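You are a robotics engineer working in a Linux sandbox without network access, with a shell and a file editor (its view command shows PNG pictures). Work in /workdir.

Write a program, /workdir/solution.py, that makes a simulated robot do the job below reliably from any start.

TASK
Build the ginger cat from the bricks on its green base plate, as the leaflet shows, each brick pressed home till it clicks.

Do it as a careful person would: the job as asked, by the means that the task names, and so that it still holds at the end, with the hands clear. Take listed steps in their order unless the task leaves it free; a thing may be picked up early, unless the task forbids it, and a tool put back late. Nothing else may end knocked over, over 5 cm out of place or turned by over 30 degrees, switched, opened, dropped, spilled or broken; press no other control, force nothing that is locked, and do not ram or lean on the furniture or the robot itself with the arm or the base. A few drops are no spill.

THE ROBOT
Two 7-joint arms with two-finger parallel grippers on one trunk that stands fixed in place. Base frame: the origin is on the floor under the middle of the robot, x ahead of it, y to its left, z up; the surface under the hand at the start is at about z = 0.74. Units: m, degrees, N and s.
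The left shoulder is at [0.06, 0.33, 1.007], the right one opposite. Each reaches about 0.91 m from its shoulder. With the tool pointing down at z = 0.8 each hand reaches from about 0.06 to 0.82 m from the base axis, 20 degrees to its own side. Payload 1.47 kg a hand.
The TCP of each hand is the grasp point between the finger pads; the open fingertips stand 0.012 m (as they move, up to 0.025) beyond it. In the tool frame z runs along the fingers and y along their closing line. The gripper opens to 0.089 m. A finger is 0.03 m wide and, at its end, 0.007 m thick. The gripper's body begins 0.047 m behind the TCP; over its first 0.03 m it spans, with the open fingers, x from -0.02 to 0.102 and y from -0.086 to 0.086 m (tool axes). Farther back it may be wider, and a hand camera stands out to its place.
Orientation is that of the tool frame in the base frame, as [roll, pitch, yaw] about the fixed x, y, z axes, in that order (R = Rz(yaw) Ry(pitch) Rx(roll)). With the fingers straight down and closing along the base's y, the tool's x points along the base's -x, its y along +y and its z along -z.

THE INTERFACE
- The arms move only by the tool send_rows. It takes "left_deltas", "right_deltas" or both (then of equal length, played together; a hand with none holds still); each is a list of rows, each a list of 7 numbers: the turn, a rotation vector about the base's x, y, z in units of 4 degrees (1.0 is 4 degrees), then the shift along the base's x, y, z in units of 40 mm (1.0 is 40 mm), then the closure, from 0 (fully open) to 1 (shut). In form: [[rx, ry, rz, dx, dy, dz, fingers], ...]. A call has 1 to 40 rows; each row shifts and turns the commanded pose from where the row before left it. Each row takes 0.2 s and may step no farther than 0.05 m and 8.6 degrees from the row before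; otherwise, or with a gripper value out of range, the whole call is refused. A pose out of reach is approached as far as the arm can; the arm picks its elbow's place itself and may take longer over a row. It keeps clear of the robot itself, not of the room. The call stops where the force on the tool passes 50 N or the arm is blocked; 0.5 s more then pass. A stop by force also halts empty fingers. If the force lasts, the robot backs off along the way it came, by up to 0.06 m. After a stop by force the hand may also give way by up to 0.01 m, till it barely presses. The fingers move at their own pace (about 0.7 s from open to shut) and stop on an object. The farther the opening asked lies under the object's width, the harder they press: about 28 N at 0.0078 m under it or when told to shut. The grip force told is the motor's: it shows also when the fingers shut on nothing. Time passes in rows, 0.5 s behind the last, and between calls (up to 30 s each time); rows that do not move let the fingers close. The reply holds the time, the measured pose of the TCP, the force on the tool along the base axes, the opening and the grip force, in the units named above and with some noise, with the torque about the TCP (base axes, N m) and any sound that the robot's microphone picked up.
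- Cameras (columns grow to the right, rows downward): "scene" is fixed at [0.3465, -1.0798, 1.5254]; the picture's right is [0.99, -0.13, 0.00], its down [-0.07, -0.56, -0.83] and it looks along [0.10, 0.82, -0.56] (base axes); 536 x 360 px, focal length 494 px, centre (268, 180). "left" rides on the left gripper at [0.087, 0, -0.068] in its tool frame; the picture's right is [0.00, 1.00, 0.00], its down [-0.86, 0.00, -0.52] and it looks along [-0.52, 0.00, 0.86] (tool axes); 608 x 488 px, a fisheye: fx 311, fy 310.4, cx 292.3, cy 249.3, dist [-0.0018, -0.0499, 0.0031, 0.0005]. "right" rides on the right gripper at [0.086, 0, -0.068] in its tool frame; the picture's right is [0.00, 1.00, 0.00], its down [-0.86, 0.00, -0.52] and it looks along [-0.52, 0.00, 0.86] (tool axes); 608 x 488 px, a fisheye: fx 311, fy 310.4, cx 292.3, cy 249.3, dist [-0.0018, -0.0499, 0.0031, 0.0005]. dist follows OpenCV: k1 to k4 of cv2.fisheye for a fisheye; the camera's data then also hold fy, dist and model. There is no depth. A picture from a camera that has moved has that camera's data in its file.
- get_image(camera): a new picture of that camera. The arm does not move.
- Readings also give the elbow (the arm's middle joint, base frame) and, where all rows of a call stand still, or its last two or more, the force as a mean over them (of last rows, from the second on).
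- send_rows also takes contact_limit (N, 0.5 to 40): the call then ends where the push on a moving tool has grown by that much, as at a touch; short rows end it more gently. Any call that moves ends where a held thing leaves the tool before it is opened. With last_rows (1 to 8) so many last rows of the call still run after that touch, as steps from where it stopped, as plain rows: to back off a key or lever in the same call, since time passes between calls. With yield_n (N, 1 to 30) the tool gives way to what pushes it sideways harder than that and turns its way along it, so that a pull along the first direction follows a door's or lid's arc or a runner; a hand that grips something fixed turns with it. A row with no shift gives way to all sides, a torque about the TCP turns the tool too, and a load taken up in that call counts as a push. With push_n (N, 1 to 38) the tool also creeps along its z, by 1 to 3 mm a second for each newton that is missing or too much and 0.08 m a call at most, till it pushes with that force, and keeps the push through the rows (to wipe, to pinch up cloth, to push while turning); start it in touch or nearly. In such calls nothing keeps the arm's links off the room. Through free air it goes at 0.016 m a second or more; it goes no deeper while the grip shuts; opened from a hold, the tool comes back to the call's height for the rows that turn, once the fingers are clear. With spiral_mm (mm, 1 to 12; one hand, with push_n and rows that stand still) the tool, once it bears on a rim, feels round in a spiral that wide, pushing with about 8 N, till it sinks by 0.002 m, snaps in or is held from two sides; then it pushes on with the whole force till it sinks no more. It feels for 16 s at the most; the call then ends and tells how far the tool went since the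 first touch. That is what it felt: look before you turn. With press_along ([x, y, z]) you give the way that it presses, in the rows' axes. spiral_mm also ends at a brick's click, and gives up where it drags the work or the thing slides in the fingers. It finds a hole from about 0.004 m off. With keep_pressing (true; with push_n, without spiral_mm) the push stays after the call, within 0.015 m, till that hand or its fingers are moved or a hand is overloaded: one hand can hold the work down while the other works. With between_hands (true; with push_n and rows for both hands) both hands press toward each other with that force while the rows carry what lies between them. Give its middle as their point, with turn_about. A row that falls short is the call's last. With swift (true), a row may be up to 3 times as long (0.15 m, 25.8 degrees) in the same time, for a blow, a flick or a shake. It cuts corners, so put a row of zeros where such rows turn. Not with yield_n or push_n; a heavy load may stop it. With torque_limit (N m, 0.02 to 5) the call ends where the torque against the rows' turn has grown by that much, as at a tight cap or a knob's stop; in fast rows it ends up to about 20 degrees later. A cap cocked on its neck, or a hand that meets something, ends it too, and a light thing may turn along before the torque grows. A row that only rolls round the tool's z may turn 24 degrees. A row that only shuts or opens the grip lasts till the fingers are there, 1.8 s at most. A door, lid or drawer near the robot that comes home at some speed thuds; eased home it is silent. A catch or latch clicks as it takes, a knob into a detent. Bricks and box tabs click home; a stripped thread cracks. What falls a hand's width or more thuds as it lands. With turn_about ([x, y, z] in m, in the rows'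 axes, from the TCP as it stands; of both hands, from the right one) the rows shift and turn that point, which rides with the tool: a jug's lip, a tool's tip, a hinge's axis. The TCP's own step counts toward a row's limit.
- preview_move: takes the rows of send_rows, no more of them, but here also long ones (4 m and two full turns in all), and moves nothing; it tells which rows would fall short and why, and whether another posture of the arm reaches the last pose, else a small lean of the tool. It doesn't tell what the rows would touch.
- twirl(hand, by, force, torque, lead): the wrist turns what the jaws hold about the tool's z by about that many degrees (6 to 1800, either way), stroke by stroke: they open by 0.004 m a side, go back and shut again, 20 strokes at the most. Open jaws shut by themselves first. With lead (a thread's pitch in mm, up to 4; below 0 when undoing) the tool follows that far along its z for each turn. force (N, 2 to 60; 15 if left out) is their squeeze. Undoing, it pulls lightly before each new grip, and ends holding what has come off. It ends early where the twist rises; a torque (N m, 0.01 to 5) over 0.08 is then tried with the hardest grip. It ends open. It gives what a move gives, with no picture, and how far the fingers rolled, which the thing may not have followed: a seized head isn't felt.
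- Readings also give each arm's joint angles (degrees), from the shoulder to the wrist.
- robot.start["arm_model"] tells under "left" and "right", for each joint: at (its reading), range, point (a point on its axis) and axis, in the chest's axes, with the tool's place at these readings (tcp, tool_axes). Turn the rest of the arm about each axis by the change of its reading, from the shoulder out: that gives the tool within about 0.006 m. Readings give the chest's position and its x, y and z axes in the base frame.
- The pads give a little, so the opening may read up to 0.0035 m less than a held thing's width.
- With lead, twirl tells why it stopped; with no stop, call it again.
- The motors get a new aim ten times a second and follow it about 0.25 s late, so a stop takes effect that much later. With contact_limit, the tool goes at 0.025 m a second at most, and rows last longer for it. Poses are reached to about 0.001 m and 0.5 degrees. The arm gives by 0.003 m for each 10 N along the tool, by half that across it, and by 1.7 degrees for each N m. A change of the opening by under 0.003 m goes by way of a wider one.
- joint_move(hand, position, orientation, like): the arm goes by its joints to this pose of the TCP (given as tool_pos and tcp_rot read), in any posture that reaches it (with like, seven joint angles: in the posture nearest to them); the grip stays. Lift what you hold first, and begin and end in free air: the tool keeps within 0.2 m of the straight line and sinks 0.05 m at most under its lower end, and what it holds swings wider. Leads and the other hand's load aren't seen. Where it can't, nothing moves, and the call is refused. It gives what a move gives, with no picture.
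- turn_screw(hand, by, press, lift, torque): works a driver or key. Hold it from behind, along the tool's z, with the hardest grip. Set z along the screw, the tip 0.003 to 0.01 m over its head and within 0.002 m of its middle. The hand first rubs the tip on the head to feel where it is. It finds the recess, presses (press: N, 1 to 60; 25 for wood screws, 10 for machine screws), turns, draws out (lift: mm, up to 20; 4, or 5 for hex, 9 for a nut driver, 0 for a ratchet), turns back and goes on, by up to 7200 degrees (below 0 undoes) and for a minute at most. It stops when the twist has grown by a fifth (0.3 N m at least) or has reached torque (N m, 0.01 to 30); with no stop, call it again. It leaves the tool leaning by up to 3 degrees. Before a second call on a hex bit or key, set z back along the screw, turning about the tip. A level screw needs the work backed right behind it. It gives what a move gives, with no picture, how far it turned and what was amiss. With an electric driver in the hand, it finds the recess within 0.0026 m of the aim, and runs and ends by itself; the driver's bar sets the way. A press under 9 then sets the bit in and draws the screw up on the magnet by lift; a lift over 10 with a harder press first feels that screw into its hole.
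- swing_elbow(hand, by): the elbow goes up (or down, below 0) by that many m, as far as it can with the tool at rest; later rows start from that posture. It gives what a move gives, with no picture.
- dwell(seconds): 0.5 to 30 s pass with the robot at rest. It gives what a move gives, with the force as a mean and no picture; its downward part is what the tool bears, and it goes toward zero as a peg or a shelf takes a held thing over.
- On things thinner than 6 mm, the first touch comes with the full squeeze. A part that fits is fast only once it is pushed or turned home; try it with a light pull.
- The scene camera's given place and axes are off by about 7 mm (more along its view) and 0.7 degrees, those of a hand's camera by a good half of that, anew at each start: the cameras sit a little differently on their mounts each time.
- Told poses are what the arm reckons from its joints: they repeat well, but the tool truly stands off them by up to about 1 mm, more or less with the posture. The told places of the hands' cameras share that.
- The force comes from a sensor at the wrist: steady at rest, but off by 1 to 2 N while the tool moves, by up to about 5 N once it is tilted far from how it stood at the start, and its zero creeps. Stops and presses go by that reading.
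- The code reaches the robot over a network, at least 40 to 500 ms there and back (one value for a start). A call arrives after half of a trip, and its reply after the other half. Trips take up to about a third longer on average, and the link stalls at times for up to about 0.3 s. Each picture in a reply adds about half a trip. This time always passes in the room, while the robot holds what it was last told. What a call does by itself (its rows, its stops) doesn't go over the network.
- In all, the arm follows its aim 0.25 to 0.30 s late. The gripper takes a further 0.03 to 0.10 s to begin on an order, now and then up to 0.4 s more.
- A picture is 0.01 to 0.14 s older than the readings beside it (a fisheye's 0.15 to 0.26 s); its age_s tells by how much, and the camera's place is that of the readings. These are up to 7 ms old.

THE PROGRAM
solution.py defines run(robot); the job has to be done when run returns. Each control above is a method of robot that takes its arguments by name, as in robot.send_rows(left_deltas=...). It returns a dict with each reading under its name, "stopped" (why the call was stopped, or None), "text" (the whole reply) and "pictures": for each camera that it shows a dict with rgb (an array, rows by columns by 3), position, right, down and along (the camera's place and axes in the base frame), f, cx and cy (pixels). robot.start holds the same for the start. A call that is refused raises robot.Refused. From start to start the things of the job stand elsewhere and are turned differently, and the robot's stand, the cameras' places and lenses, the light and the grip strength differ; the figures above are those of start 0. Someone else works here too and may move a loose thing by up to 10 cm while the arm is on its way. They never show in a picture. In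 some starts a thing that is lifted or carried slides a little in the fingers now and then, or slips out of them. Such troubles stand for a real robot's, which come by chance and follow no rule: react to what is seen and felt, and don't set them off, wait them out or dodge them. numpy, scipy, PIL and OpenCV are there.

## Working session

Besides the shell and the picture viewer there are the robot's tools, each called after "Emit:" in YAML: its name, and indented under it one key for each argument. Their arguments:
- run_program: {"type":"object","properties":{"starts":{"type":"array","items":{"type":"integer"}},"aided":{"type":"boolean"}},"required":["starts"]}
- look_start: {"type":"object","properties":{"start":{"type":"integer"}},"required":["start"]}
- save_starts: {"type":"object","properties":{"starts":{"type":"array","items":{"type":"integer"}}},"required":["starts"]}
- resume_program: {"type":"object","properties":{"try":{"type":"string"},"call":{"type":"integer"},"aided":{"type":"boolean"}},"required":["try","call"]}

Start 0 reads:
clock: 0.0
left_tool_pos: [0.4139, 0.2066, 1.0564]
left_tcp_rot: [180.0, 0.0, 179.9]
left_contact_force: [0.0, 0.0, 0.0]
left_moment: [0.0, 0.0, 0.0]
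left_opening: 0.0888
left_gripper_force: 0.1
left_joint angles: [37.9, -21.2, -15.5, 122.5, -5.7, 78.1, -155.5]
left_elbow: [0.0221, 0.3771, 1.298]
right_tool_pos: [0.4335, -0.163, 1.0664]
right_tcp_rot: [180.0, 0.1, 179.9]
right_contact_force: [0.0, 0.0, 0.0]
right_moment: [0.0, 0.0, 0.0]
right_opening: 0.0888
right_gripper_force: 0.1
right_joint angles: [85.0, -23.5, -50.0, 114.3, -18.1, 81.7, -139.7]
right_elbow: [0.0928, -0.419, 1.2889]
chest position: [-0.0001, 0.0001, 1.0069]
chest axes: [[1.0, -0.0002, 0.0], [0.0002, 1.0, 0.0], [0.0, 0.0, 1.0]]
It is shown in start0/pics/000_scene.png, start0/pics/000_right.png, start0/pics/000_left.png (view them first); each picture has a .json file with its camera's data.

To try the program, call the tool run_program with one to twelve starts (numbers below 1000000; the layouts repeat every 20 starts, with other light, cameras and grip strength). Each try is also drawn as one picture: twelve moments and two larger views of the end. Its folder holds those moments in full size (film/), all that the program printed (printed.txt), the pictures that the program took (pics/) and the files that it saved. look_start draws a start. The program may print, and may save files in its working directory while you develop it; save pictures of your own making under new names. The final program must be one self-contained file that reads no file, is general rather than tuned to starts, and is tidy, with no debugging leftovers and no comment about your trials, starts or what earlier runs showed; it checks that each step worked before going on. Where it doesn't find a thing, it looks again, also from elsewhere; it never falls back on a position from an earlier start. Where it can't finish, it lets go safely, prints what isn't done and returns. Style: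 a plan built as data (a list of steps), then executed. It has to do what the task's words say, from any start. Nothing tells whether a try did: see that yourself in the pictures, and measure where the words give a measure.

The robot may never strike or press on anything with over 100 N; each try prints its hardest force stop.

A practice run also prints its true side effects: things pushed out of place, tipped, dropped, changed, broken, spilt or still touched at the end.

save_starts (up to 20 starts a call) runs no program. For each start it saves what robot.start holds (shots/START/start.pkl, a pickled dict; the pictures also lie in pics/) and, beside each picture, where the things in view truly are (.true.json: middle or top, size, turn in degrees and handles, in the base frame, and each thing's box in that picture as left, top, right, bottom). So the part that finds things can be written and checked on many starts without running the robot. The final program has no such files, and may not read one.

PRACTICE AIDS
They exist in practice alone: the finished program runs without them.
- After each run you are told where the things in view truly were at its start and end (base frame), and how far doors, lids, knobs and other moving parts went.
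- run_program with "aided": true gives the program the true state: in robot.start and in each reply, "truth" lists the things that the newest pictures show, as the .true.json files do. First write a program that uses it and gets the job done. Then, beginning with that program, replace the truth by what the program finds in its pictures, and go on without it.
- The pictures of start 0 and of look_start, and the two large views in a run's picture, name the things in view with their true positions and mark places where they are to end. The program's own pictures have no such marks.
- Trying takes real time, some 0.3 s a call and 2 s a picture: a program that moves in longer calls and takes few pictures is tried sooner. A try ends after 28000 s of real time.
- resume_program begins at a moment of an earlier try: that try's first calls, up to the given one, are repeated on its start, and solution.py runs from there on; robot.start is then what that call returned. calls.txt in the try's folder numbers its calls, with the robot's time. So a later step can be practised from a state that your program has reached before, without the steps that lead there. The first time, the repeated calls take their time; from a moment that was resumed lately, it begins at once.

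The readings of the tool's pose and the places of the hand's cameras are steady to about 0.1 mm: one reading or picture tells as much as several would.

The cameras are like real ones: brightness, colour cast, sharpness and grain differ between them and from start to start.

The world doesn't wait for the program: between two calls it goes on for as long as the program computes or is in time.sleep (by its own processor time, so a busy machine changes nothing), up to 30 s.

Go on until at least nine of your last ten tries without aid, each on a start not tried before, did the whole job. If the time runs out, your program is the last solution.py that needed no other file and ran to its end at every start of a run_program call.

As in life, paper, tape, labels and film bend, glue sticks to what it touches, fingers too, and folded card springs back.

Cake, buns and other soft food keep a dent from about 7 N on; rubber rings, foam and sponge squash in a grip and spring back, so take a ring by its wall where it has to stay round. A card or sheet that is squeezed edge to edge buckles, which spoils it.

```bash
cd /workdir; ls -laR . | head -50; cat start0/pics/*.json; nproc; free -g; python3 -c "import cv2, scipy, numpy; print(cv2.__version__, scipy.__version__, numpy.__version__)"
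```

```text
.:
total 16
drwxr-xr-x  4 agent agent 4096 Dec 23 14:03 .
drwxr-xr-x 22 root  root  4096 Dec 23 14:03 ..
drwxr-xr-x  2 agent agent 4096 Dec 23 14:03 pics
drwxr-xr-x  3 agent agent 4096 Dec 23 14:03 start0

./pics:
total 8
drwxr-xr-x 2 agent agent 4096 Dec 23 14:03 .
drwxr-xr-x 4 agent agent 4096 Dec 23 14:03 ..

./start0:
total 12
drwxr-xr-x 3 agent agent 4096 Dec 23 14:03 .
drwxr-xr-x 4 agent agent 4096 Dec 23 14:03 ..
drwxr-xr-x 2 agent agent 4096 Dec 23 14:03 pics

./start0/pics:
total 1144
drwxr-xr-x 2 agent agent   4096 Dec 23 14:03 .
drwxr-xr-x 3 agent agent   4096 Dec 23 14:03 ..
-rw-r--r-- 1 agent agent    269 Jan  1  1970 000_left.json
-rw-r--r-- 1 agent agent 412314 Jan  1  1970 000_left.png
-rw-r--r-- 1 agent agent    273 Jan  1  1970 000_right.json
-rw-r--r-- 1 agent agent 424909 Jan  1  1970 000_right.png
-rw-r--r-- 1 agent agent    199 Jan  1  1970 000_scene.json
-rw-r--r-- 1 agent agent 308863 Jan  1  1970 000_scene.png
{"position": [0.3288, 0.2068, 1.1235], "right": [0.0, 1.0, 0.0001], "down": [0.8557, -0.0001, 0.5174], "along": [0.5174, 0.0001, -0.8557], "f": 311.0, "cx": 292.3, "cy": 249.3, "fy": 310.4, "dist": [-0.0018, -0.0499, 0.0031, 0.0005], "model": "fisheye", "age_s": 0.175}{"position": [0.3474, -0.1631, 1.1338], "right": [0.0004, 1.0, -0.001], "down": [0.8552, 0.0001, 0.5182], "along": [0.5182, -0.0011, -0.8552], "f": 311.0, "cx": 292.3, "cy": 249.3, "fy": 310.4, "dist": [-0.0018, -0.0499, 0.0031, 0.0005], "model": "fisheye", "age_s": 0.258}{"position": [0.3465, -1.0798, 1.5254], "right": [0.9921, -0.1257, 0.0], "down": [-0.0705, -0.5564, -0.8279], "along": [0.1041, 0.8214, -0.5608], "f": 494.5, "cx": 268.0, "cy": 180.0, "age_s": 0.065}2
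               total        used        free      shared  buff/cache   available
Mem:               3           0           3           0           0           3
Swap:              0           0           0
4.12.0 1.16.1 2.3.5
```

View /workdir/start0/pics/000_scene.png

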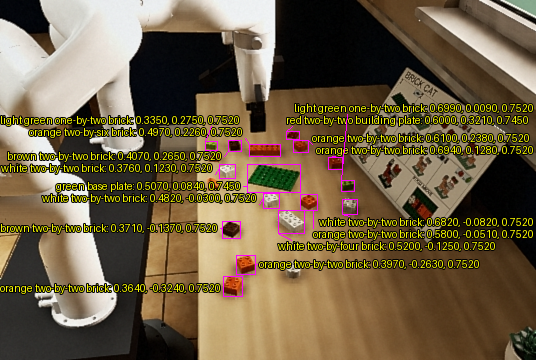

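View /workdir/start0/pics/000_right.png

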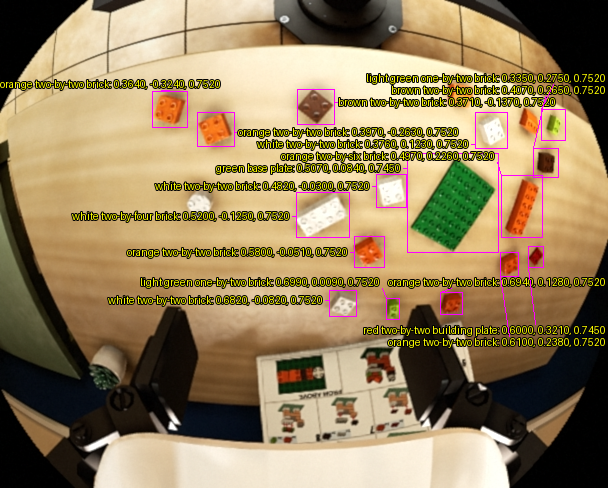

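View /workdir/start0/pics/000_left.png

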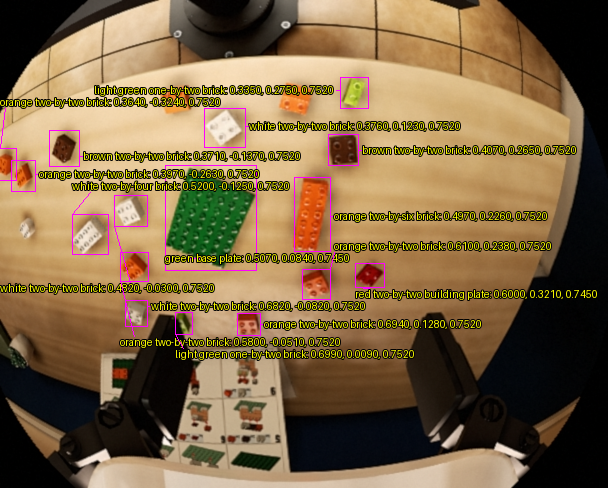

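Emit:
save_starts:
  starts: [0,1,2,3,4,5,6,7,8,9,10,11,12,13,14,15,16,17,18,19]

```text
shots/0: start.pkl, pics/000_scene.true.json, pics/000_right.true.json, pics/000_left.true.json
shots/1: start.pkl, pics/000_scene.true.json, pics/000_right.true.json, pics/000_left.true.json
shots/2: start.pkl, pics/000_scene.true.json, pics/000_right.true.json, pics/000_left.true.json
shots/3: start.pkl, pics/000_scene.true.json, pics/000_right.true.json, pics/000_left.true.json
shots/4: start.pkl, pics/000_scene.true.json, pics/000_right.true.json, pics/000_left.true.json
shots/5: start.pkl, pics/000_scene.true.json, pics/000_right.true.json, pics/000_left.true.json
shots/6: start.pkl, pics/000_scene.true.json, pics/000_right.true.json, pics/000_left.true.json
shots/7: start.pkl, pics/000_scene.true.json, pics/000_right.true.json, pics/000_left.true.json
shots/8: start.pkl, pics/000_scene.true.json, pics/000_right.true.json, pics/000_left.true.json
shots/9: start.pkl, pics/000_scene.true.json, pics/000_right.true.json, pics/000_left.true.json
shots/10: start.pkl, pics/000_scene.true.json, pics/000_right.true.json, pics/000_left.true.json
shots/11: start.pkl, pics/000_scene.true.json, pics/000_right.true.json, pics/000_left.true.json
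shots/12: start.pkl, pics/000_scene.true.json, pics/000_right.true.json, pics/000_left.true.json
shots/13: start.pkl, pics/000_scene.true.json, pics/000_right.true.json, pics/000_left.true.json
shots/14: start.pkl, pics/000_scene.true.json, pics/000_right.true.json, pics/000_left.true.json
shots/15: start.pkl, pics/000_scene.true.json, pics/000_right.true.json, pics/000_left.true.json
shots/16: start.pkl, pics/000_scene.true.json, pics/000_right.true.json, pics/000_left.true.json
shots/17: start.pkl, pics/000_scene.true.json, pics/000_right.true.json, pics/000_left.true.json
shots/18: start.pkl, pics/000_scene.true.json, pics/000_right.true.json, pics/000_left.true.json
shots/19: start.pkl, pics/000_scene.true.json, pics/000_right.true.json, pics/000_left.true.json
```

```bash
cd /workdir; ls shots/0 shots/0/pics; cat shots/0/pics/000_scene.true.json; echo; python3 -c "
import pickle
s=pickle.load(open('shots/0/start.pkl','rb'))
for k,v in s.items():
    if k=='pictures':
        for c,p in v.items(): print(c,{a:(b if a!='rgb' else b.shape) for a,b in p.items()})
    else: print(k,':',v)
"
```

```text
shots/0:
pics
start.pkl

shots/0/pics:
000_left.json
000_left.png
000_left.true.json
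000_right.json
000_right.png
000_right.true.json
000_scene.json
000_scene.png
000_scene.true.json
{"time_s": 0.0, "things": [{"name": "green base plate", "centre": [0.507, 0.084, 0.745], "size": [0.128, 0.096, 0.011], "yaw": -26.0, "tilt": 0, "foot_top_z": [0.74, 0.751], "box": [247, 164, 300, 192]}, {"name": "white two-by-two brick", "centre": [0.682, -0.082, 0.752], "size": [0.032, 0.032, 0.023], "yaw": 154.0, "tilt": 0, "foot_top_z": [0.74, 0.763], "box": [342, 199, 357, 214]}, {"name": "white two-by-two brick", "centre": [0.482, -0.03, 0.752], "size": [0.032, 0.032, 0.023], "yaw": -72.0, "tilt": 0, "foot_top_z": [0.74, 0.763], "box": [263, 193, 279, 208]}, {"name": "orange two-by-two brick", "centre": [0.58, -0.051, 0.752], "size": [0.032, 0.032, 0.023], "yaw": 125.0, "tilt": 0, "foot_top_z": [0.74, 0.763], "box": [300, 194, 317, 210]}, {"name": "orange two-by-two brick", "centre": [0.397, -0.263, 0.752], "size": [0.032, 0.032, 0.023], "yaw": -73.0, "tilt": 0, "foot_top_z": [0.74, 0.763], "box": [236, 255, 255, 274]}, {"name": "orange two-by-six brick", "centre": [0.497, 0.226, 0.752], "size": [0.096, 0.032, 0.023], "yaw": -8.0, "tilt": 0, "foot_top_z": [0.74, 0.763], "box": [249, 144, 280, 156]}, {"name": "orange two-by-two brick", "centre": [0.364, -0.324, 0.752], "size": [0.032, 0.032, 0.023], "yaw": 156.0, "tilt": 0, "foot_top_z": [0.74, 0.763], "box": [223, 276, 242, 296]}, {"name": "brown two-by-two brick", "centre": [0.371, -0.137, 0.752], "size": [0.032, 0.032, 0.023], "yaw": -129.0, "tilt": 0, "foot_top_z": [0.74, 0.763], "box": [222, 221, 240, 238]}, {"name": "white two-by-two brick", "centre": [0.376, 0.123, 0.752], "size": [0.032, 0.032, 0.023], "yaw": -57.0, "tilt": 0, "foot_top_z": [0.74, 0.763], "box": [219, 164, 235, 178]}, {"name": "orange two-by-two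 brick", "centre": [0.694, 0.128, 0.752], "size": [0.032, 0.032, 0.023], "yaw": -176.0, "tilt": 0, "foot_top_z": [0.74, 0.763], "box": [328, 157, 342, 169]}, {"name": "red two-by-two building plate", "centre": [0.6, 0.321, 0.745], "size": [0.032, 0.032, 0.011], "yaw": 149.0, "tilt": 0, "foot_top_z": [0.74, 0.751], "box": [286, 131, 299, 139]}, {"name": "brown two-by-two brick", "centre": [0.407, 0.265, 0.752], "size": [0.032, 0.032, 0.023], "yaw": -173.0, "tilt": 0, "foot_top_z": [0.74, 0.763], "box": [228, 140, 241, 151]}, {"name": "white two-by-four brick", "centre": [0.52, -0.125, 0.752], "size": [0.064, 0.032, 0.023], "yaw": 121.0, "tilt": 0, "foot_top_z": [0.74, 0.763], "box": [278, 210, 304, 233]}, {"name": "light green one-by-two brick", "centre": [0.335, 0.275, 0.752], "size": [0.032, 0.016, 0.023], "yaw": -17.0, "tilt": 0, "foot_top_z": [0.74, 0.763], "box": [205, 141, 217, 150]}, {"name": "orange two-by-two brick", "centre": [0.61, 0.238, 0.752], "size": [0.032, 0.032, 0.023], "yaw": 25.0, "tilt": 0, "foot_top_z": [0.74, 0.763], "box": [293, 140, 308, 152]}, {"name": "light green one-by-two brick", "centre": [0.699, 0.009, 0.752], "size": [0.032, 0.016, 0.023], "yaw": -172.0, "tilt": 0, "foot_top_z": [0.74, 0.763], "box": [341, 180, 354, 191]}]}
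stopped : None
text : clock: 0.0
left_tool_pos: [0.4139, 0.2066, 1.0564]
left_tcp_rot: [180.0, 0.0, 179.9]
left_contact_force: [0.0, 0.0, 0.0]
left_moment: [0.0, 0.0, 0.0]
left_opening: 0.0888
left_gripper_force: 0.1
left_joint angles: [37.9, -21.2, -15.5, 122.5, -5.7, 78.1, -155.5]
left_elbow: [0.0221, 0.3771, 1.298]
right_tool_pos: [0.4335, -0.163, 1.0664]
right_tcp_rot: [180.0, 0.1, 179.9]
right_contact_force: [0.0, 0.0, 0.0]
right_moment: [0.0, 0.0, 0.0]
right_opening: 0.0888
right_gripper_force: 0.1
right_joint angles: [85.0, -23.5, -50.0, 114.3, -18.1, 81.7, -139.7]
right_elbow: [0.0928, -0.419, 1.2889]
chest position: [-0.0001, 0.0001, 1.0069]
chest axes: [[1.0, -0.0002, 0.0], [0.0002, 1.0, 0.0], [0.0, 0.0, 1.0]]
clock : 0.0
left_tool_pos : [0.4139, 0.2066, 1.0564]
left_tcp_rot : [180.0, 0.0, 179.9]
left_contact_force : [0.0, 0.0, 0.0]
left_moment : [0.0, 0.0, 0.0]
left_opening : 0.0888
left_gripper_force : 0.1
left_joint angles : [37.9, -21.2, -15.5, 122.5, -5.7, 78.1, -155.5]
left_elbow : [0.0221, 0.3771, 1.298]
right_tool_pos : [0.4335, -0.163, 1.0664]
right_tcp_rot : [180.0, 0.1, 179.9]
right_contact_force : [0.0, 0.0, 0.0]
right_moment : [0.0, 0.0, 0.0]
right_opening : 0.0888
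right_gripper_force : 0.1
right_joint angles : [85.0, -23.5, -50.0, 114.3, -18.1, 81.7, -139.7]
right_elbow : [0.0928, -0.419, 1.2889]
chest position : [-0.0001, 0.0001, 1.0069]
chest axes : [[1.0, -0.0002, 0.0], [0.0002, 1.0, 0.0], [0.0, 0.0, 1.0]]
scene {'position': array([ 0.3465, -1.0798,  1.5254]), 'right': array([ 0.9921, -0.1257,  0.    ]), 'down': array([-0.0705, -0.5564, -0.8279]), 'along': array([ 0.1041,  0.8214, -0.5608]), 'f': 494.5, 'cx': 268.0, 'cy': 180.0, 'age_s': 0.065, 'rgb': (360, 536, 3)}
right {'position': array([ 0.3474, -0.1631,  1.1338]), 'right': array([ 4.e-04,  1.e+00, -1.e-03]), 'down': array([8.552e-01, 1.000e-04, 5.182e-01]), 'along': array([ 0.5182, -0.0011, -0.8552]), 'f': 311.0, 'cx': 292.3, 'cy': 249.3, 'fy': 310.4, 'dist': array([-0.0018, -0.0499,  0.0031,  0.0005]), 'model': 'fisheye', 'age_s': 0.258, 'rgb': (488, 608, 3)}
left {'position': array([0.3288, 0.2068, 1.1235]), 'right': array([0.e+00, 1.e+00, 1.e-04]), 'down': array([ 8.557e-01, -1.000e-04,  5.174e-01]), 'along': array([ 5.174e-01,  1.000e-04, -8.557e-01]), 'f': 311.0, 'cx': 292.3, 'cy': 249.3, 'fy': 310.4, 'dist': array([-0.0018, -0.0499,  0.0031,  0.0005]), 'model': 'fisheye', 'age_s': 0.175, 'rgb': (488, 608, 3)}
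arm_model : {'left': {'at': [37.87, -21.17, -15.49, 122.47, -5.68, 78.05, -155.51], 'range': [[-175.0, 175.0], [-116.0, 118.0], [-175.0, 175.0], [-3.0, 181.0], [-175.0, 175.0], [-95.0, 178.0], [-175.0, 175.0]], 'point': [[0.06, 0.33, 0.0], [0.06, 0.33, 0.0], [-0.0235, 0.395, 0.2732], [0.0223, 0.3771, 0.2915], [0.3448, 0.2382, 0.2961], [0.3448, 0.2382, 0.2961], [0.414, 0.2066, 0.1991]], 'axis': [[0.0, 0.0, -1.0], [0.6138, 0.7895, 0.0], [0.2851, -0.2217, -0.9325], [0.3948, 0.9137, -0.0965], [-0.8899, 0.4064, 0.207], [0.4155, 0.9096, 0.0004], [-0.0002, -0.0003, 1.0]], 'slides': [False, False, False, False, False, False, False], 'tcp': [0.414, 0.2067, 0.0493], 'tool_axes': [[-1.0, 0.0011, -0.0001], [0.0011, 1.0, 0.0003], [0.0002, 0.0003, -1.0]]}, 'right': {'at': [85.04, -23.53, -49.98, 114.27, -18.06, 81.74, -139.73], 'range': [[-175.0, 175.0], [-116.0, 118.0], [-175.0, 175.0], [-3.0, 181.0], [-175.0, 175.0], [-95.0, 178.0], [-175.0, 175.0]], 'point': [[0.06, -0.33, 0.0], [0.06, -0.33, 0.0], [0.0499, -0.4465, 0.2686], [0.0926, -0.4192, 0.2821], [0.3751, -0.212, 0.3062], [0.3751, -0.212, 0.3062], [0.4333, -0.163, 0.2092]], 'axis': [[0.0, 0.0, 1.0], [-0.9963, 0.0865, 0.0], [-0.0345, -0.3977, 0.9169], [-0.5799, 0.7552, 0.3057], [0.7562, 0.6385, -0.1428], [-0.6453, 0.764, -0.0012], [0.0014, -0.0004, -1.0]], 'slides': [False, False, False, False, False, False, False], 'tcp': [0.4335, -0.163, 0.0594], 'tool_axes': [[-1.0, 0.0015, -0.0014], [0.0015, 1.0, -0.0004], [0.0014, -0.0004, -1.0]]}}
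```

```bash
cd /workdir; python3 -c "
from PIL import Image
W=Image.new('RGB',(536*4,360*5))
for i in range(20):
    W.paste(Image.open(f'shots/{i}/pics/000_scene.png'),((i%4)*536,(i//4)*360))
W.save('m_scene.png')
"
```

```text
(no output)
```

View /workdir/m_scene.png

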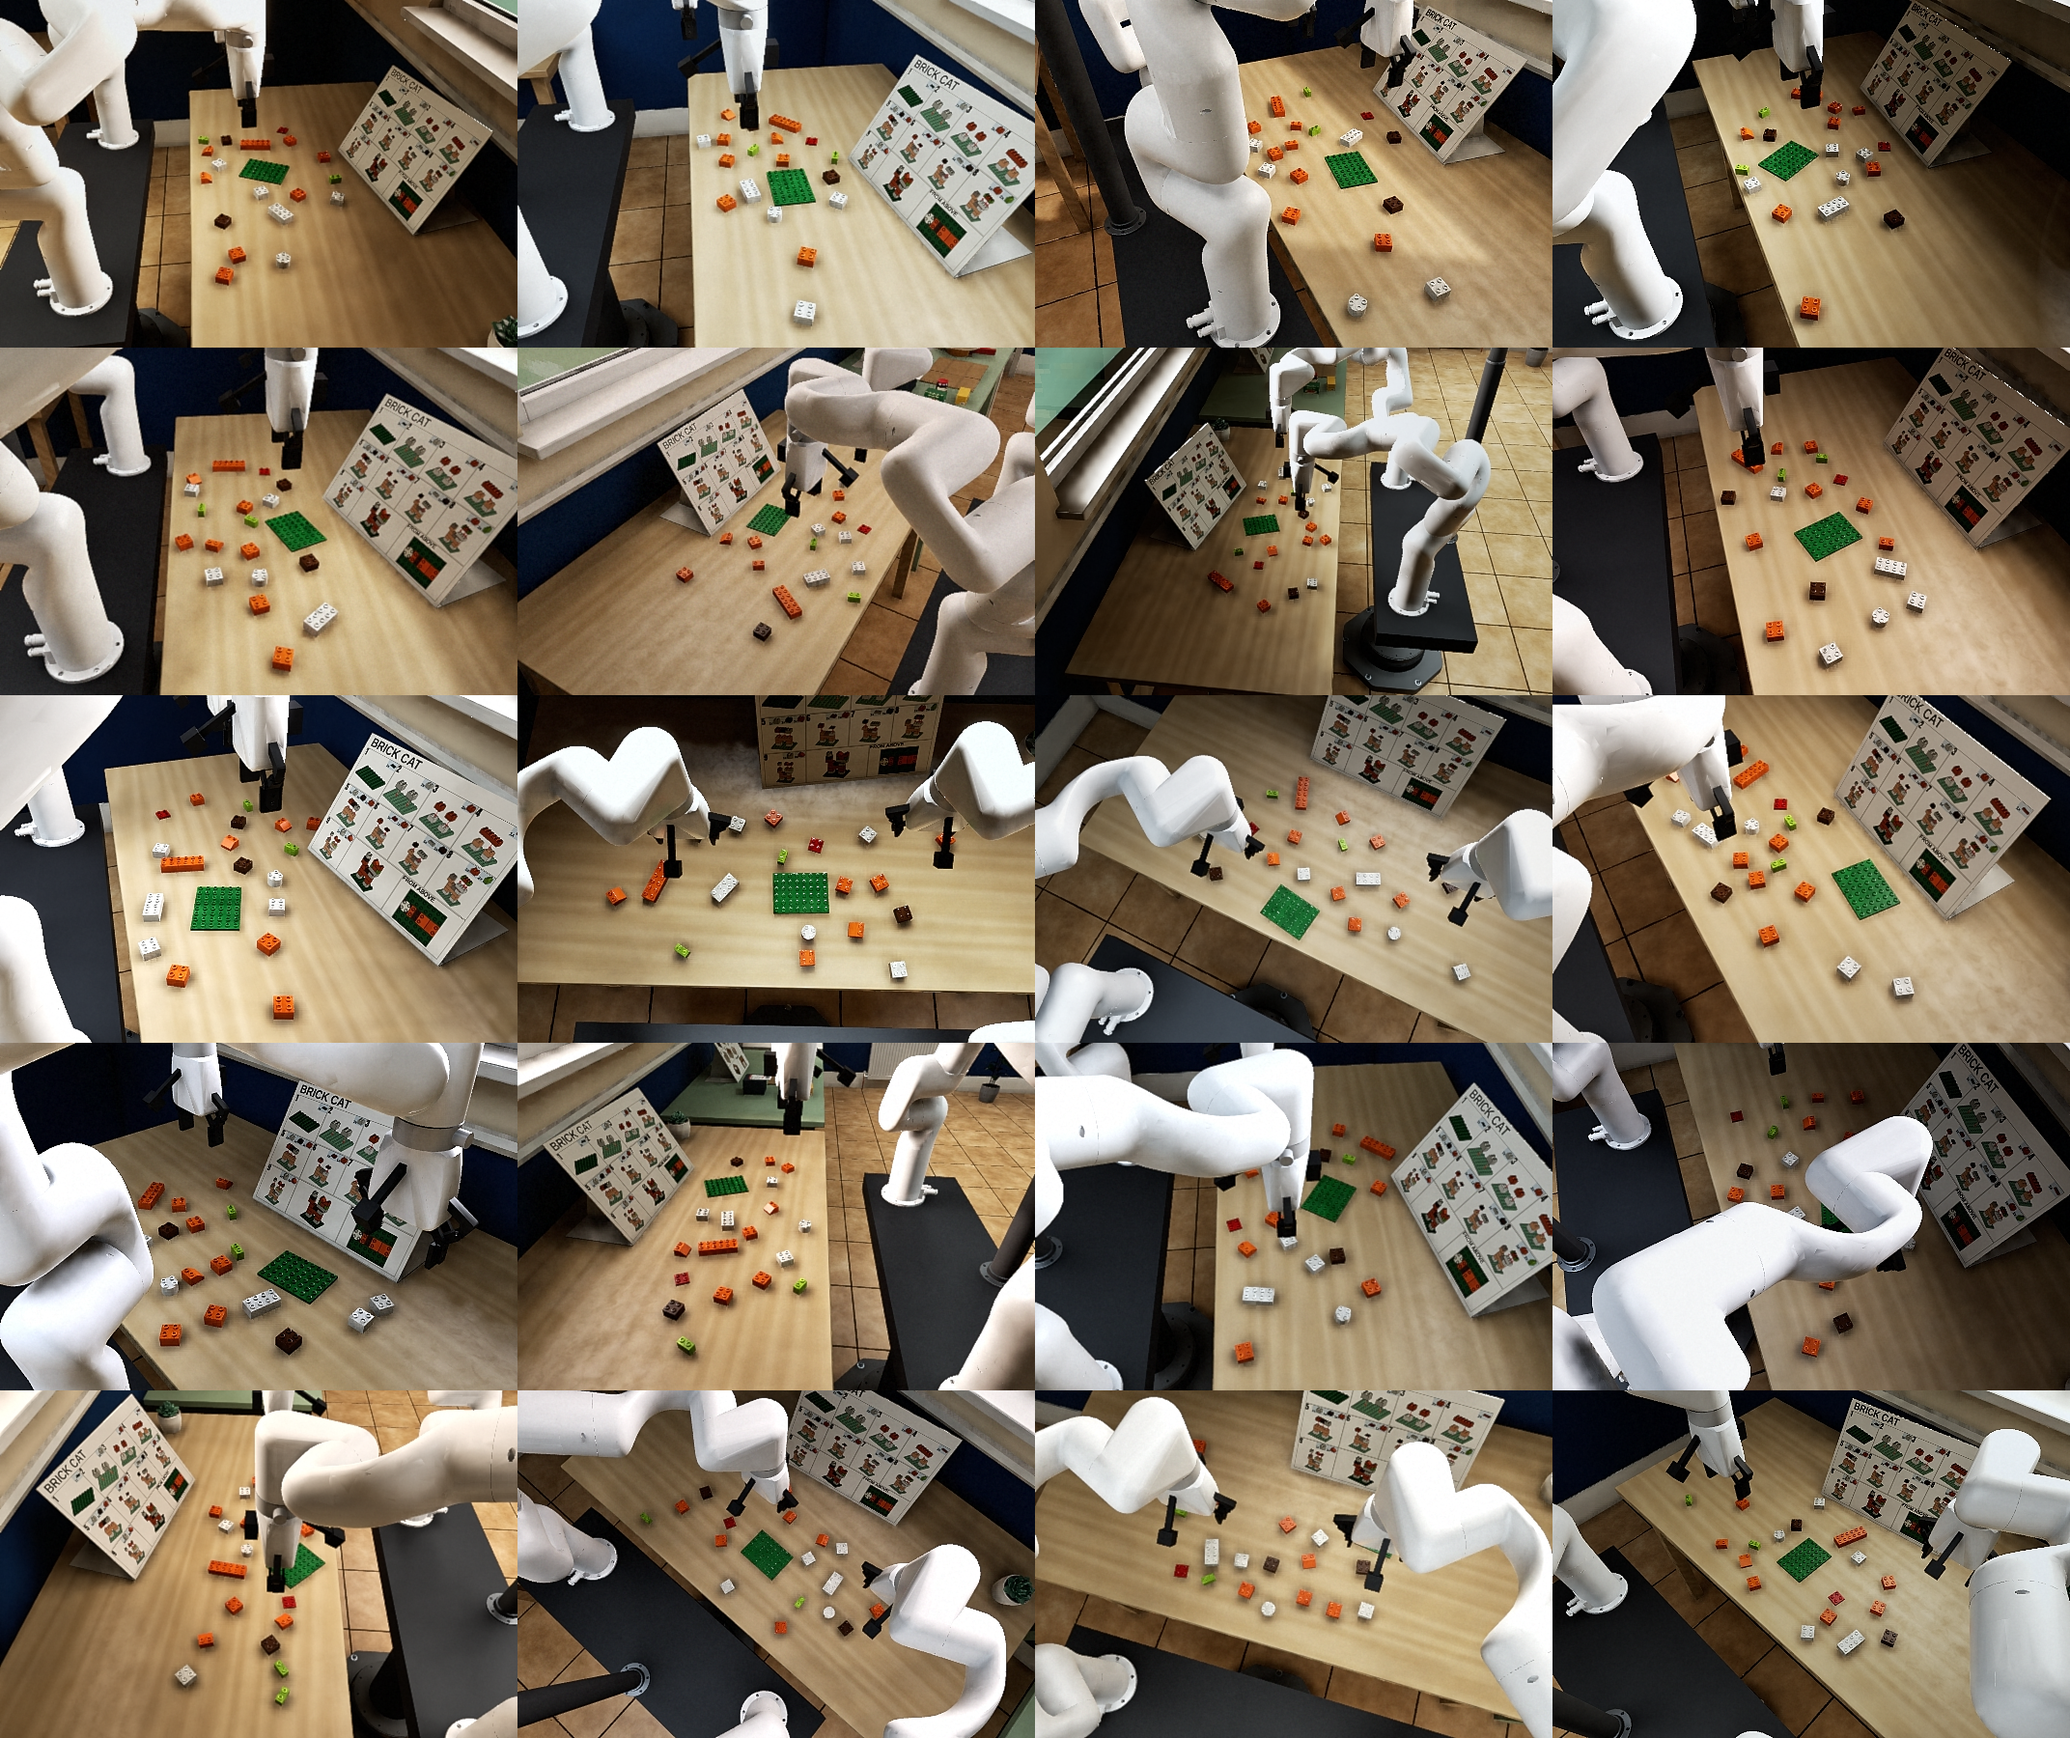

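```bash
cd /workdir; python3 -c "
import json,pickle,collections
for i in range(20):
    T={}
    for c in ['scene','left','right']:
        d=json.load(open(f'shots/{i}/pics/000_{c}.true.json'))
        for t in d['things']:
            T[(t['name'],tuple(t['centre']))]=t
    s=pickle.load(open(f'shots/{i}/start.pkl','rb'))
    print(i,len(T),s['left_tool_pos'],s['right_tool_pos'],s['chest position'], [ (t['centre'],t['yaw']) for t in T.values() if 'base' in t['name']], s['pictures']['left']['f'],s['pictures']['left']['cx'],s['pictures']['left']['cy'],s['pictures']['left']['rgb'].shape)
    xs=[t['centre'][0] for t in T.values()];ys=[t['centre'][1] for t in T.values()]
    print('    ',min(xs),max(xs),min(ys),max(ys), set(t['tilt'] for t in T.values()), set(t['foot_top_z'][0] for t in T.values()))
    if i in (0,1): 
        for k in sorted(T): print('   ',T[k])
print(collections.Counter(k[0] for k in T))
"
```

```text
0 16 [0.4139, 0.2066, 1.0564] [0.4335, -0.163, 1.0664] [-0.0001, 0.0001, 1.0069] [([0.507, 0.084, 0.745], -26.0)] 311.0 292.3 249.3 (488, 608, 3)
     0.335 0.699 -0.324 0.321 {0} {0.74}
    {'name': 'brown two-by-two brick', 'centre': [0.371, -0.137, 0.752], 'size': [0.032, 0.032, 0.023], 'yaw': -129.0, 'tilt': 0, 'foot_top_z': [0.74, 0.763], 'box': [297, 89, 334, 124]}
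    {'name': 'brown two-by-two brick', 'centre': [0.407, 0.265, 0.752], 'size': [0.032, 0.032, 0.023], 'yaw': -173.0, 'tilt': 0, 'foot_top_z': [0.74, 0.763], 'box': [533, 148, 558, 177]}
    {'name': 'green base plate', 'centre': [0.507, 0.084, 0.745], 'size': [0.128, 0.096, 0.011], 'yaw': -26.0, 'tilt': 0, 'foot_top_z': [0.74, 0.751], 'box': [407, 153, 498, 252]}
    {'name': 'light green one-by-two brick', 'centre': [0.335, 0.275, 0.752], 'size': [0.032, 0.016, 0.023], 'yaw': -17.0, 'tilt': 0, 'foot_top_z': [0.74, 0.763], 'box': [541, 109, 565, 140]}
    {'name': 'light green one-by-two brick', 'centre': [0.699, 0.009, 0.752], 'size': [0.032, 0.016, 0.023], 'yaw': -172.0, 'tilt': 0, 'foot_top_z': [0.74, 0.763], 'box': [386, 298, 399, 319]}
    {'name': 'orange two-by-six brick', 'centre': [0.497, 0.226, 0.752], 'size': [0.096, 0.032, 0.023], 'yaw': -8.0, 'tilt': 0, 'foot_top_z': [0.74, 0.763], 'box': [501, 175, 542, 237]}
    {'name': 'orange two-by-two brick', 'centre': [0.364, -0.324, 0.752], 'size': [0.032, 0.032, 0.023], 'yaw': 156.0, 'tilt': 0, 'foot_top_z': [0.74, 0.763], 'box': [152, 91, 187, 127]}
    {'name': 'orange two-by-two brick', 'centre': [0.397, -0.263, 0.752], 'size': [0.032, 0.032, 0.023], 'yaw': -73.0, 'tilt': 0, 'foot_top_z': [0.74, 0.763], 'box': [197, 112, 234, 146]}
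    {'name': 'orange two-by-two brick', 'centre': [0.58, -0.051, 0.752], 'size': [0.032, 0.032, 0.023], 'yaw': 125.0, 'tilt': 0, 'foot_top_z': [0.74, 0.763], 'box': [354, 236, 384, 267]}
    {'name': 'orange two-by-two brick', 'centre': [0.61, 0.238, 0.752], 'size': [0.032, 0.032, 0.023], 'yaw': 25.0, 'tilt': 0, 'foot_top_z': [0.74, 0.763], 'box': [500, 252, 518, 276]}
    {'name': 'orange two-by-two brick', 'centre': [0.694, 0.128, 0.752], 'size': [0.032, 0.032, 0.023], 'yaw': -176.0, 'tilt': 0, 'foot_top_z': [0.74, 0.763], 'box': [440, 292, 462, 314]}
    {'name': 'red two-by-two building plate', 'centre': [0.6, 0.321, 0.745], 'size': [0.032, 0.032, 0.011], 'yaw': 149.0, 'tilt': 0, 'foot_top_z': [0.74, 0.751], 'box': [528, 246, 543, 267]}
    {'name': 'white two-by-four brick', 'centre': [0.52, -0.125, 0.752], 'size': [0.064, 0.032, 0.023], 'yaw': 121.0, 'tilt': 0, 'foot_top_z': [0.74, 0.763], 'box': [296, 192, 349, 237]}
    {'name': 'white two-by-two brick', 'centre': [0.376, 0.123, 0.752], 'size': [0.032, 0.032, 0.023], 'yaw': -57.0, 'tilt': 0, 'foot_top_z': [0.74, 0.763], 'box': [475, 112, 507, 148]}
    {'name': 'white two-by-two brick', 'centre': [0.482, -0.03, 0.752], 'size': [0.032, 0.032, 0.023], 'yaw': -72.0, 'tilt': 0, 'foot_top_z': [0.74, 0.763], 'box': [376, 174, 406, 207]}
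    {'name': 'white two-by-two brick', 'centre': [0.682, -0.082, 0.752], 'size': [0.032, 0.032, 0.023], 'yaw': 154.0, 'tilt': 0, 'foot_top_z': [0.74, 0.763], 'box': [329, 290, 356, 316]}
1 16 [0.3743, 0.1149, 1.0698] [0.4627, -0.1738, 1.0099] [-0.0001, -0.0, 1.0071] [([0.573, -0.074, 0.745], -90.0)] 311.0 292.3 249.3 (488, 608, 3)
     0.38 0.711 -0.427 0.218 {0} {0.74}
    {'name': 'brown two-by-two brick', 'centre': [0.521, 0.218, 0.752], 'size': [0.032, 0.032, 0.023], 'yaw': -76.0, 'tilt': 0, 'foot_top_z': [0.74, 0.763], 'box': [533, 205, 556, 235]}
    {'name': 'brown two-by-two brick', 'centre': [0.678, -0.062, 0.752], 'size': [0.032, 0.032, 0.023], 'yaw': 14.0, 'tilt': 0, 'foot_top_z': [0.74, 0.763], 'box': [355, 296, 382, 324]}
    {'name': 'green base plate', 'centre': [0.573, -0.074, 0.745], 'size': [0.128, 0.096, 0.011], 'yaw': -90.0, 'tilt': 0, 'foot_top_z': [0.74, 0.751], 'box': [319, 211, 424, 278]}
    {'name': 'light green one-by-two brick', 'centre': [0.507, 0.085, 0.752], 'size': [0.032, 0.016, 0.023], 'yaw': -133.0, 'tilt': 0, 'foot_top_z': [0.74, 0.763], 'box': [475, 191, 499, 220]}
    {'name': 'light green one-by-two brick', 'centre': [0.711, 0.017, 0.752], 'size': [0.032, 0.016, 0.023], 'yaw': 68.0, 'tilt': 0, 'foot_top_z': [0.74, 0.763], 'box': [401, 314, 410, 330]}
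    {'name': 'orange two-by-six brick', 'centre': [0.618, 0.213, 0.752], 'size': [0.096, 0.032, 0.023], 'yaw': 134.0, 'tilt': 0, 'foot_top_z': [0.74, 0.763], 'box': [499, 246, 547, 299]}
    {'name': 'orange two-by-two brick', 'centre': [0.419, -0.119, 0.752], 'size': [0.032, 0.032, 0.023], 'yaw': -149.0, 'tilt': 0, 'foot_top_z': [0.74, 0.763], 'box': [323, 102, 367, 145]}
    {'name': 'orange two-by-two brick', 'centre': [0.434, 0.047, 0.752], 'size': [0.032, 0.032, 0.023], 'yaw': 153.0, 'tilt': 0, 'foot_top_z': [0.74, 0.763], 'box': [454, 128, 496, 171]}
    {'name': 'orange two-by-two brick', 'centre': [0.435, 0.15, 0.752], 'size': [0.032, 0.032, 0.023], 'yaw': 72.0, 'tilt': 0, 'foot_top_z': [0.74, 0.763], 'box': [513, 142, 547, 181]}
    {'name': 'orange two-by-two brick', 'centre': [0.559, -0.305, 0.752], 'size': [0.032, 0.032, 0.023], 'yaw': -117.0, 'tilt': 0, 'foot_top_z': [0.74, 0.763], 'box': [172, 221, 205, 257]}
    {'name': 'orange two-by-two brick', 'centre': [0.576, 0.027, 0.752], 'size': [0.032, 0.032, 0.023], 'yaw': 74.0, 'tilt': 0, 'foot_top_z': [0.74, 0.763], 'box': [425, 235, 458, 266]}
    {'name': 'red two-by-two building plate', 'centre': [0.674, 0.115, 0.745], 'size': [0.032, 0.032, 0.011], 'yaw': 159.0, 'tilt': 0, 'foot_top_z': [0.74, 0.751], 'box': [457, 289, 482, 311]}
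    {'name': 'white two-by-four brick', 'centre': [0.477, -0.085, 0.752], 'size': [0.064, 0.032, 0.023], 'yaw': 100.0, 'tilt': 0, 'foot_top_z': [0.74, 0.763], 'box': [340, 154, 402, 197]}
    {'name': 'white two-by-two brick', 'centre': [0.38, 0.151, 0.752], 'size': [0.032, 0.032, 0.023], 'yaw': -171.0, 'tilt': 0, 'foot_top_z': [0.74, 0.763], 'box': [518, 105, 553, 144]}
    {'name': 'white two-by-two brick', 'centre': [0.526, -0.427, 0.752], 'size': [0.032, 0.032, 0.023], 'yaw': 157.0, 'tilt': 0, 'foot_top_z': [0.74, 0.763], 'box': [91, 201, 118, 235]}
    {'name': 'white two-by-two brick', 'centre': [0.669, -0.151, 0.752], 'size': [0.032, 0.032, 0.023], 'yaw': 50.0, 'tilt': 0, 'foot_top_z': [0.74, 0.763], 'box': [292, 291, 325, 323]}
2 16 [0.4547, 0.2927, 0.993] [0.4519, -0.0976, 1.0289] [-0.0001, -0.0003, 1.0071] [([0.439, -0.045, 0.745], -99.0)] 311.0 292.3 249.3 (488, 608, 3)
     0.233 0.618 -0.425 0.361 {0} {0.74}
3 16 [0.3856, 0.0696, 1.0632] [0.3979, -0.2361, 1.0689] [0.0001, 0.0, 1.0069] [([0.433, -0.035, 0.745], -151.0)] 311.0 292.3 249.3 (488, 608, 3)
     0.311 0.688 -0.446 0.238 {0} {0.74}
4 16 [0.4907, 0.2109, 0.9864] [0.4215, -0.1903, 1.0357] [-0.0002, -0.0001, 1.007] [([0.488, -0.043, 0.745], -70.0)] 311.0 292.3 249.3 (488, 608, 3)
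     0.227 0.498 -0.395 0.276 {0} {0.74}
5 16 [0.437, 0.2319, 1.0635] [0.4389, -0.1477, 0.992] [0.0002, -0.0, 1.007] [([0.669, -0.024, 0.745], 93.0)] 311.0 292.3 249.3 (488, 608, 3)
     0.323 0.736 -0.413 0.355 {0} {0.74}
6 16 [0.4197, 0.1951, 1.0303] [0.532, -0.2068, 0.9937] [0.0001, -0.0001, 1.0071] [([0.587, 0.013, 0.745], 18.0)] 311.0 292.3 249.3 (488, 608, 3)
     0.339 0.675 -0.322 0.403 {0} {0.74}
7 16 [0.4126, 0.21, 1.063] [0.3757, -0.1107, 1.0727] [0.0003, 0.0, 1.007] [([0.528, -0.075, 0.745], 15.0)] 311.0 292.3 249.3 (488, 608, 3)
     0.327 0.64 -0.353 0.244 {0} {0.74}
8 16 [0.4779, 0.2273, 0.9932] [0.4267, -0.1795, 1.063] [-0.0, -0.0, 1.007] [([0.375, -0.067, 0.745], -108.0)] 311.0 292.3 249.3 (488, 608, 3)
     0.228 0.69 -0.34 0.383 {0} {0.74}
9 16 [0.4902, 0.209, 0.9912] [0.5205, -0.2267, 0.976] [-0.0001, 0.0001, 1.0069] [([0.454, -0.011, 0.745], -88.0)] 311.0 292.3 249.3 (488, 608, 3)
     0.284 0.637 -0.355 0.318 {0} {0.74}
10 16 [0.4598, 0.2151, 0.9828] [0.5799, -0.2479, 0.991] [-0.0, -0.0001, 1.0071] [([0.421, 0.058, 0.745], -99.0)] 311.0 292.3 249.3 (488, 608, 3)
     0.421 0.746 -0.395 0.374 {0} {0.74}
11 16 [0.4428, 0.1353, 0.9824] [0.4183, -0.1984, 1.0442] [-0.0001, 0.0001, 1.007] [([0.681, -0.275, 0.745], 84.0)] 311.0 292.3 249.3 (488, 608, 3)
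     0.416 0.718 -0.496 0.16 {0} {0.74}
12 16 [0.4628, -0.0034, 0.9877] [0.467, -0.4636, 0.9835] [0.0001, 0.0001, 1.0069] [([0.512, -0.235, 0.745], 99.0)] 311.0 292.3 249.3 (488, 608, 3)
     0.238 0.565 -0.398 0.207 {0} {0.74}
13 16 [0.3902, -0.0325, 1.0851] [0.4386, -0.4463, 0.9859] [0.0002, 0.0, 1.0071] [([0.61, -0.324, 0.745], -159.0)] 311.0 292.3 249.3 (488, 608, 3)
     0.358 0.639 -0.494 0.258 {0} {0.74}
14 16 [0.4167, 0.2011, 1.0218] [0.4428, -0.1349, 1.0134] [-0.0001, 0.0, 1.007] [([0.575, 0.111, 0.745], 56.0)] 311.0 292.3 249.3 (488, 608, 3)
     0.334 0.732 -0.277 0.355 {0} {0.74}
15 16 [0.4404, 0.1417, 1.0508] [0.4913, -0.2954, 0.9897] [0.0002, -0.0, 1.0071] [([0.53, -0.112, 0.745], 162.0)] 311.0 292.3 249.3 (488, 608, 3)
     0.288 0.691 -0.38 0.281 {0} {0.74}
16 16 [0.4539, 0.0917, 0.9763] [0.4687, -0.2708, 1.0071] [-0.0, 0.0, 1.0069] [([0.402, -0.105, 0.745], 44.0)] 311.0 292.3 249.3 (488, 608, 3)
     0.348 0.638 -0.443 0.247 {0} {0.74}
17 16 [0.4628, 0.0086, 0.9996] [0.4483, -0.3435, 1.0182] [-0.0, -0.0001, 1.0071] [([0.401, -0.043, 0.745], -92.0)] 311.0 292.3 249.3 (488, 608, 3)
     0.247 0.624 -0.391 0.305 {0} {0.74}
18 16 [0.423, 0.1877, 1.0162] [0.4367, -0.1528, 1.0402] [-0.0001, -0.0001, 1.0071] [([0.598, -0.184, 0.745], -9.0)] 311.0 292.3 249.3 (488, 608, 3)
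     0.351 0.657 -0.312 0.333 {0} {0.74}
19 16 [0.3813, 0.0898, 1.076] [0.5632, -0.3424, 1.0058] [0.0001, -0.0001, 1.0071] [([0.512, 0.009, 0.745], 177.0)] 311.0 292.3 249.3 (488, 608, 3)
     0.351 0.699 -0.314 0.443 {0} {0.74}
Counter({'orange two-by-two brick': 5, 'white two-by-two brick': 3, 'brown two-by-two brick': 2, 'light green one-by-two brick': 2, 'green base plate': 1, 'orange two-by-six brick': 1, 'red two-by-two building plate': 1, 'white two-by-four brick': 1})
```

Emit:
look_start:
  start: 8

```text
clock: 0.0
left_tool_pos: [0.4779, 0.2273, 0.9932]
left_tcp_rot: [180.0, 0.0, -180.0]
left_contact_force: [0.0, 0.0, 0.0]
left_moment: [0.0, 0.0, 0.0]
left_opening: 0.0888
left_gripper_force: 0.0
left_joint angles: [80.6, -18.6, -60.3, 121.2, -17.3, 69.1, -152.0]
left_elbow: [0.0941, 0.4049, 1.2931]
right_tool_pos: [0.4267, -0.1795, 1.063]
right_tcp_rot: [-180.0, 0.0, 179.9]
right_contact_force: [0.0, 0.0, 0.0]
right_moment: [0.0, 0.0, 0.0]
right_opening: 0.0888
right_gripper_force: 0.1
right_joint angles: [83.2, -27.1, -48.6, 116.9, -20.2, 82.3, -139.2]
right_elbow: [0.0872, -0.4369, 1.2838]
chest position: [-0.0, -0.0, 1.007]
chest axes: [[1.0, -0.0002, 0.0], [0.0002, 1.0, 0.0], [0.0, 0.0, 1.0]]
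pictures: runs/002_start8/pics/000_scene.png, runs/002_start8/pics/000_right.png, runs/002_start8/pics/000_left.png
```

```bash
cd /workdir; python3 -c "
from PIL import Image
W=Image.new('RGB',(608*3,488*2))
for j,i in enumerate([4,8,9]):
    W.paste(Image.open(f'shots/{i}/pics/000_left.png'),(j*608,0))
    W.paste(Image.open(f'shots/{i}/pics/000_right.png'),(j*608,488))
W.save('m.png')
Image.open('shots/8/pics/000_scene.png').crop((310,30,536,290)).resize((226*5,260*5),Image.LANCZOS).save('m2.png')
"
```

```text
(no output)
```

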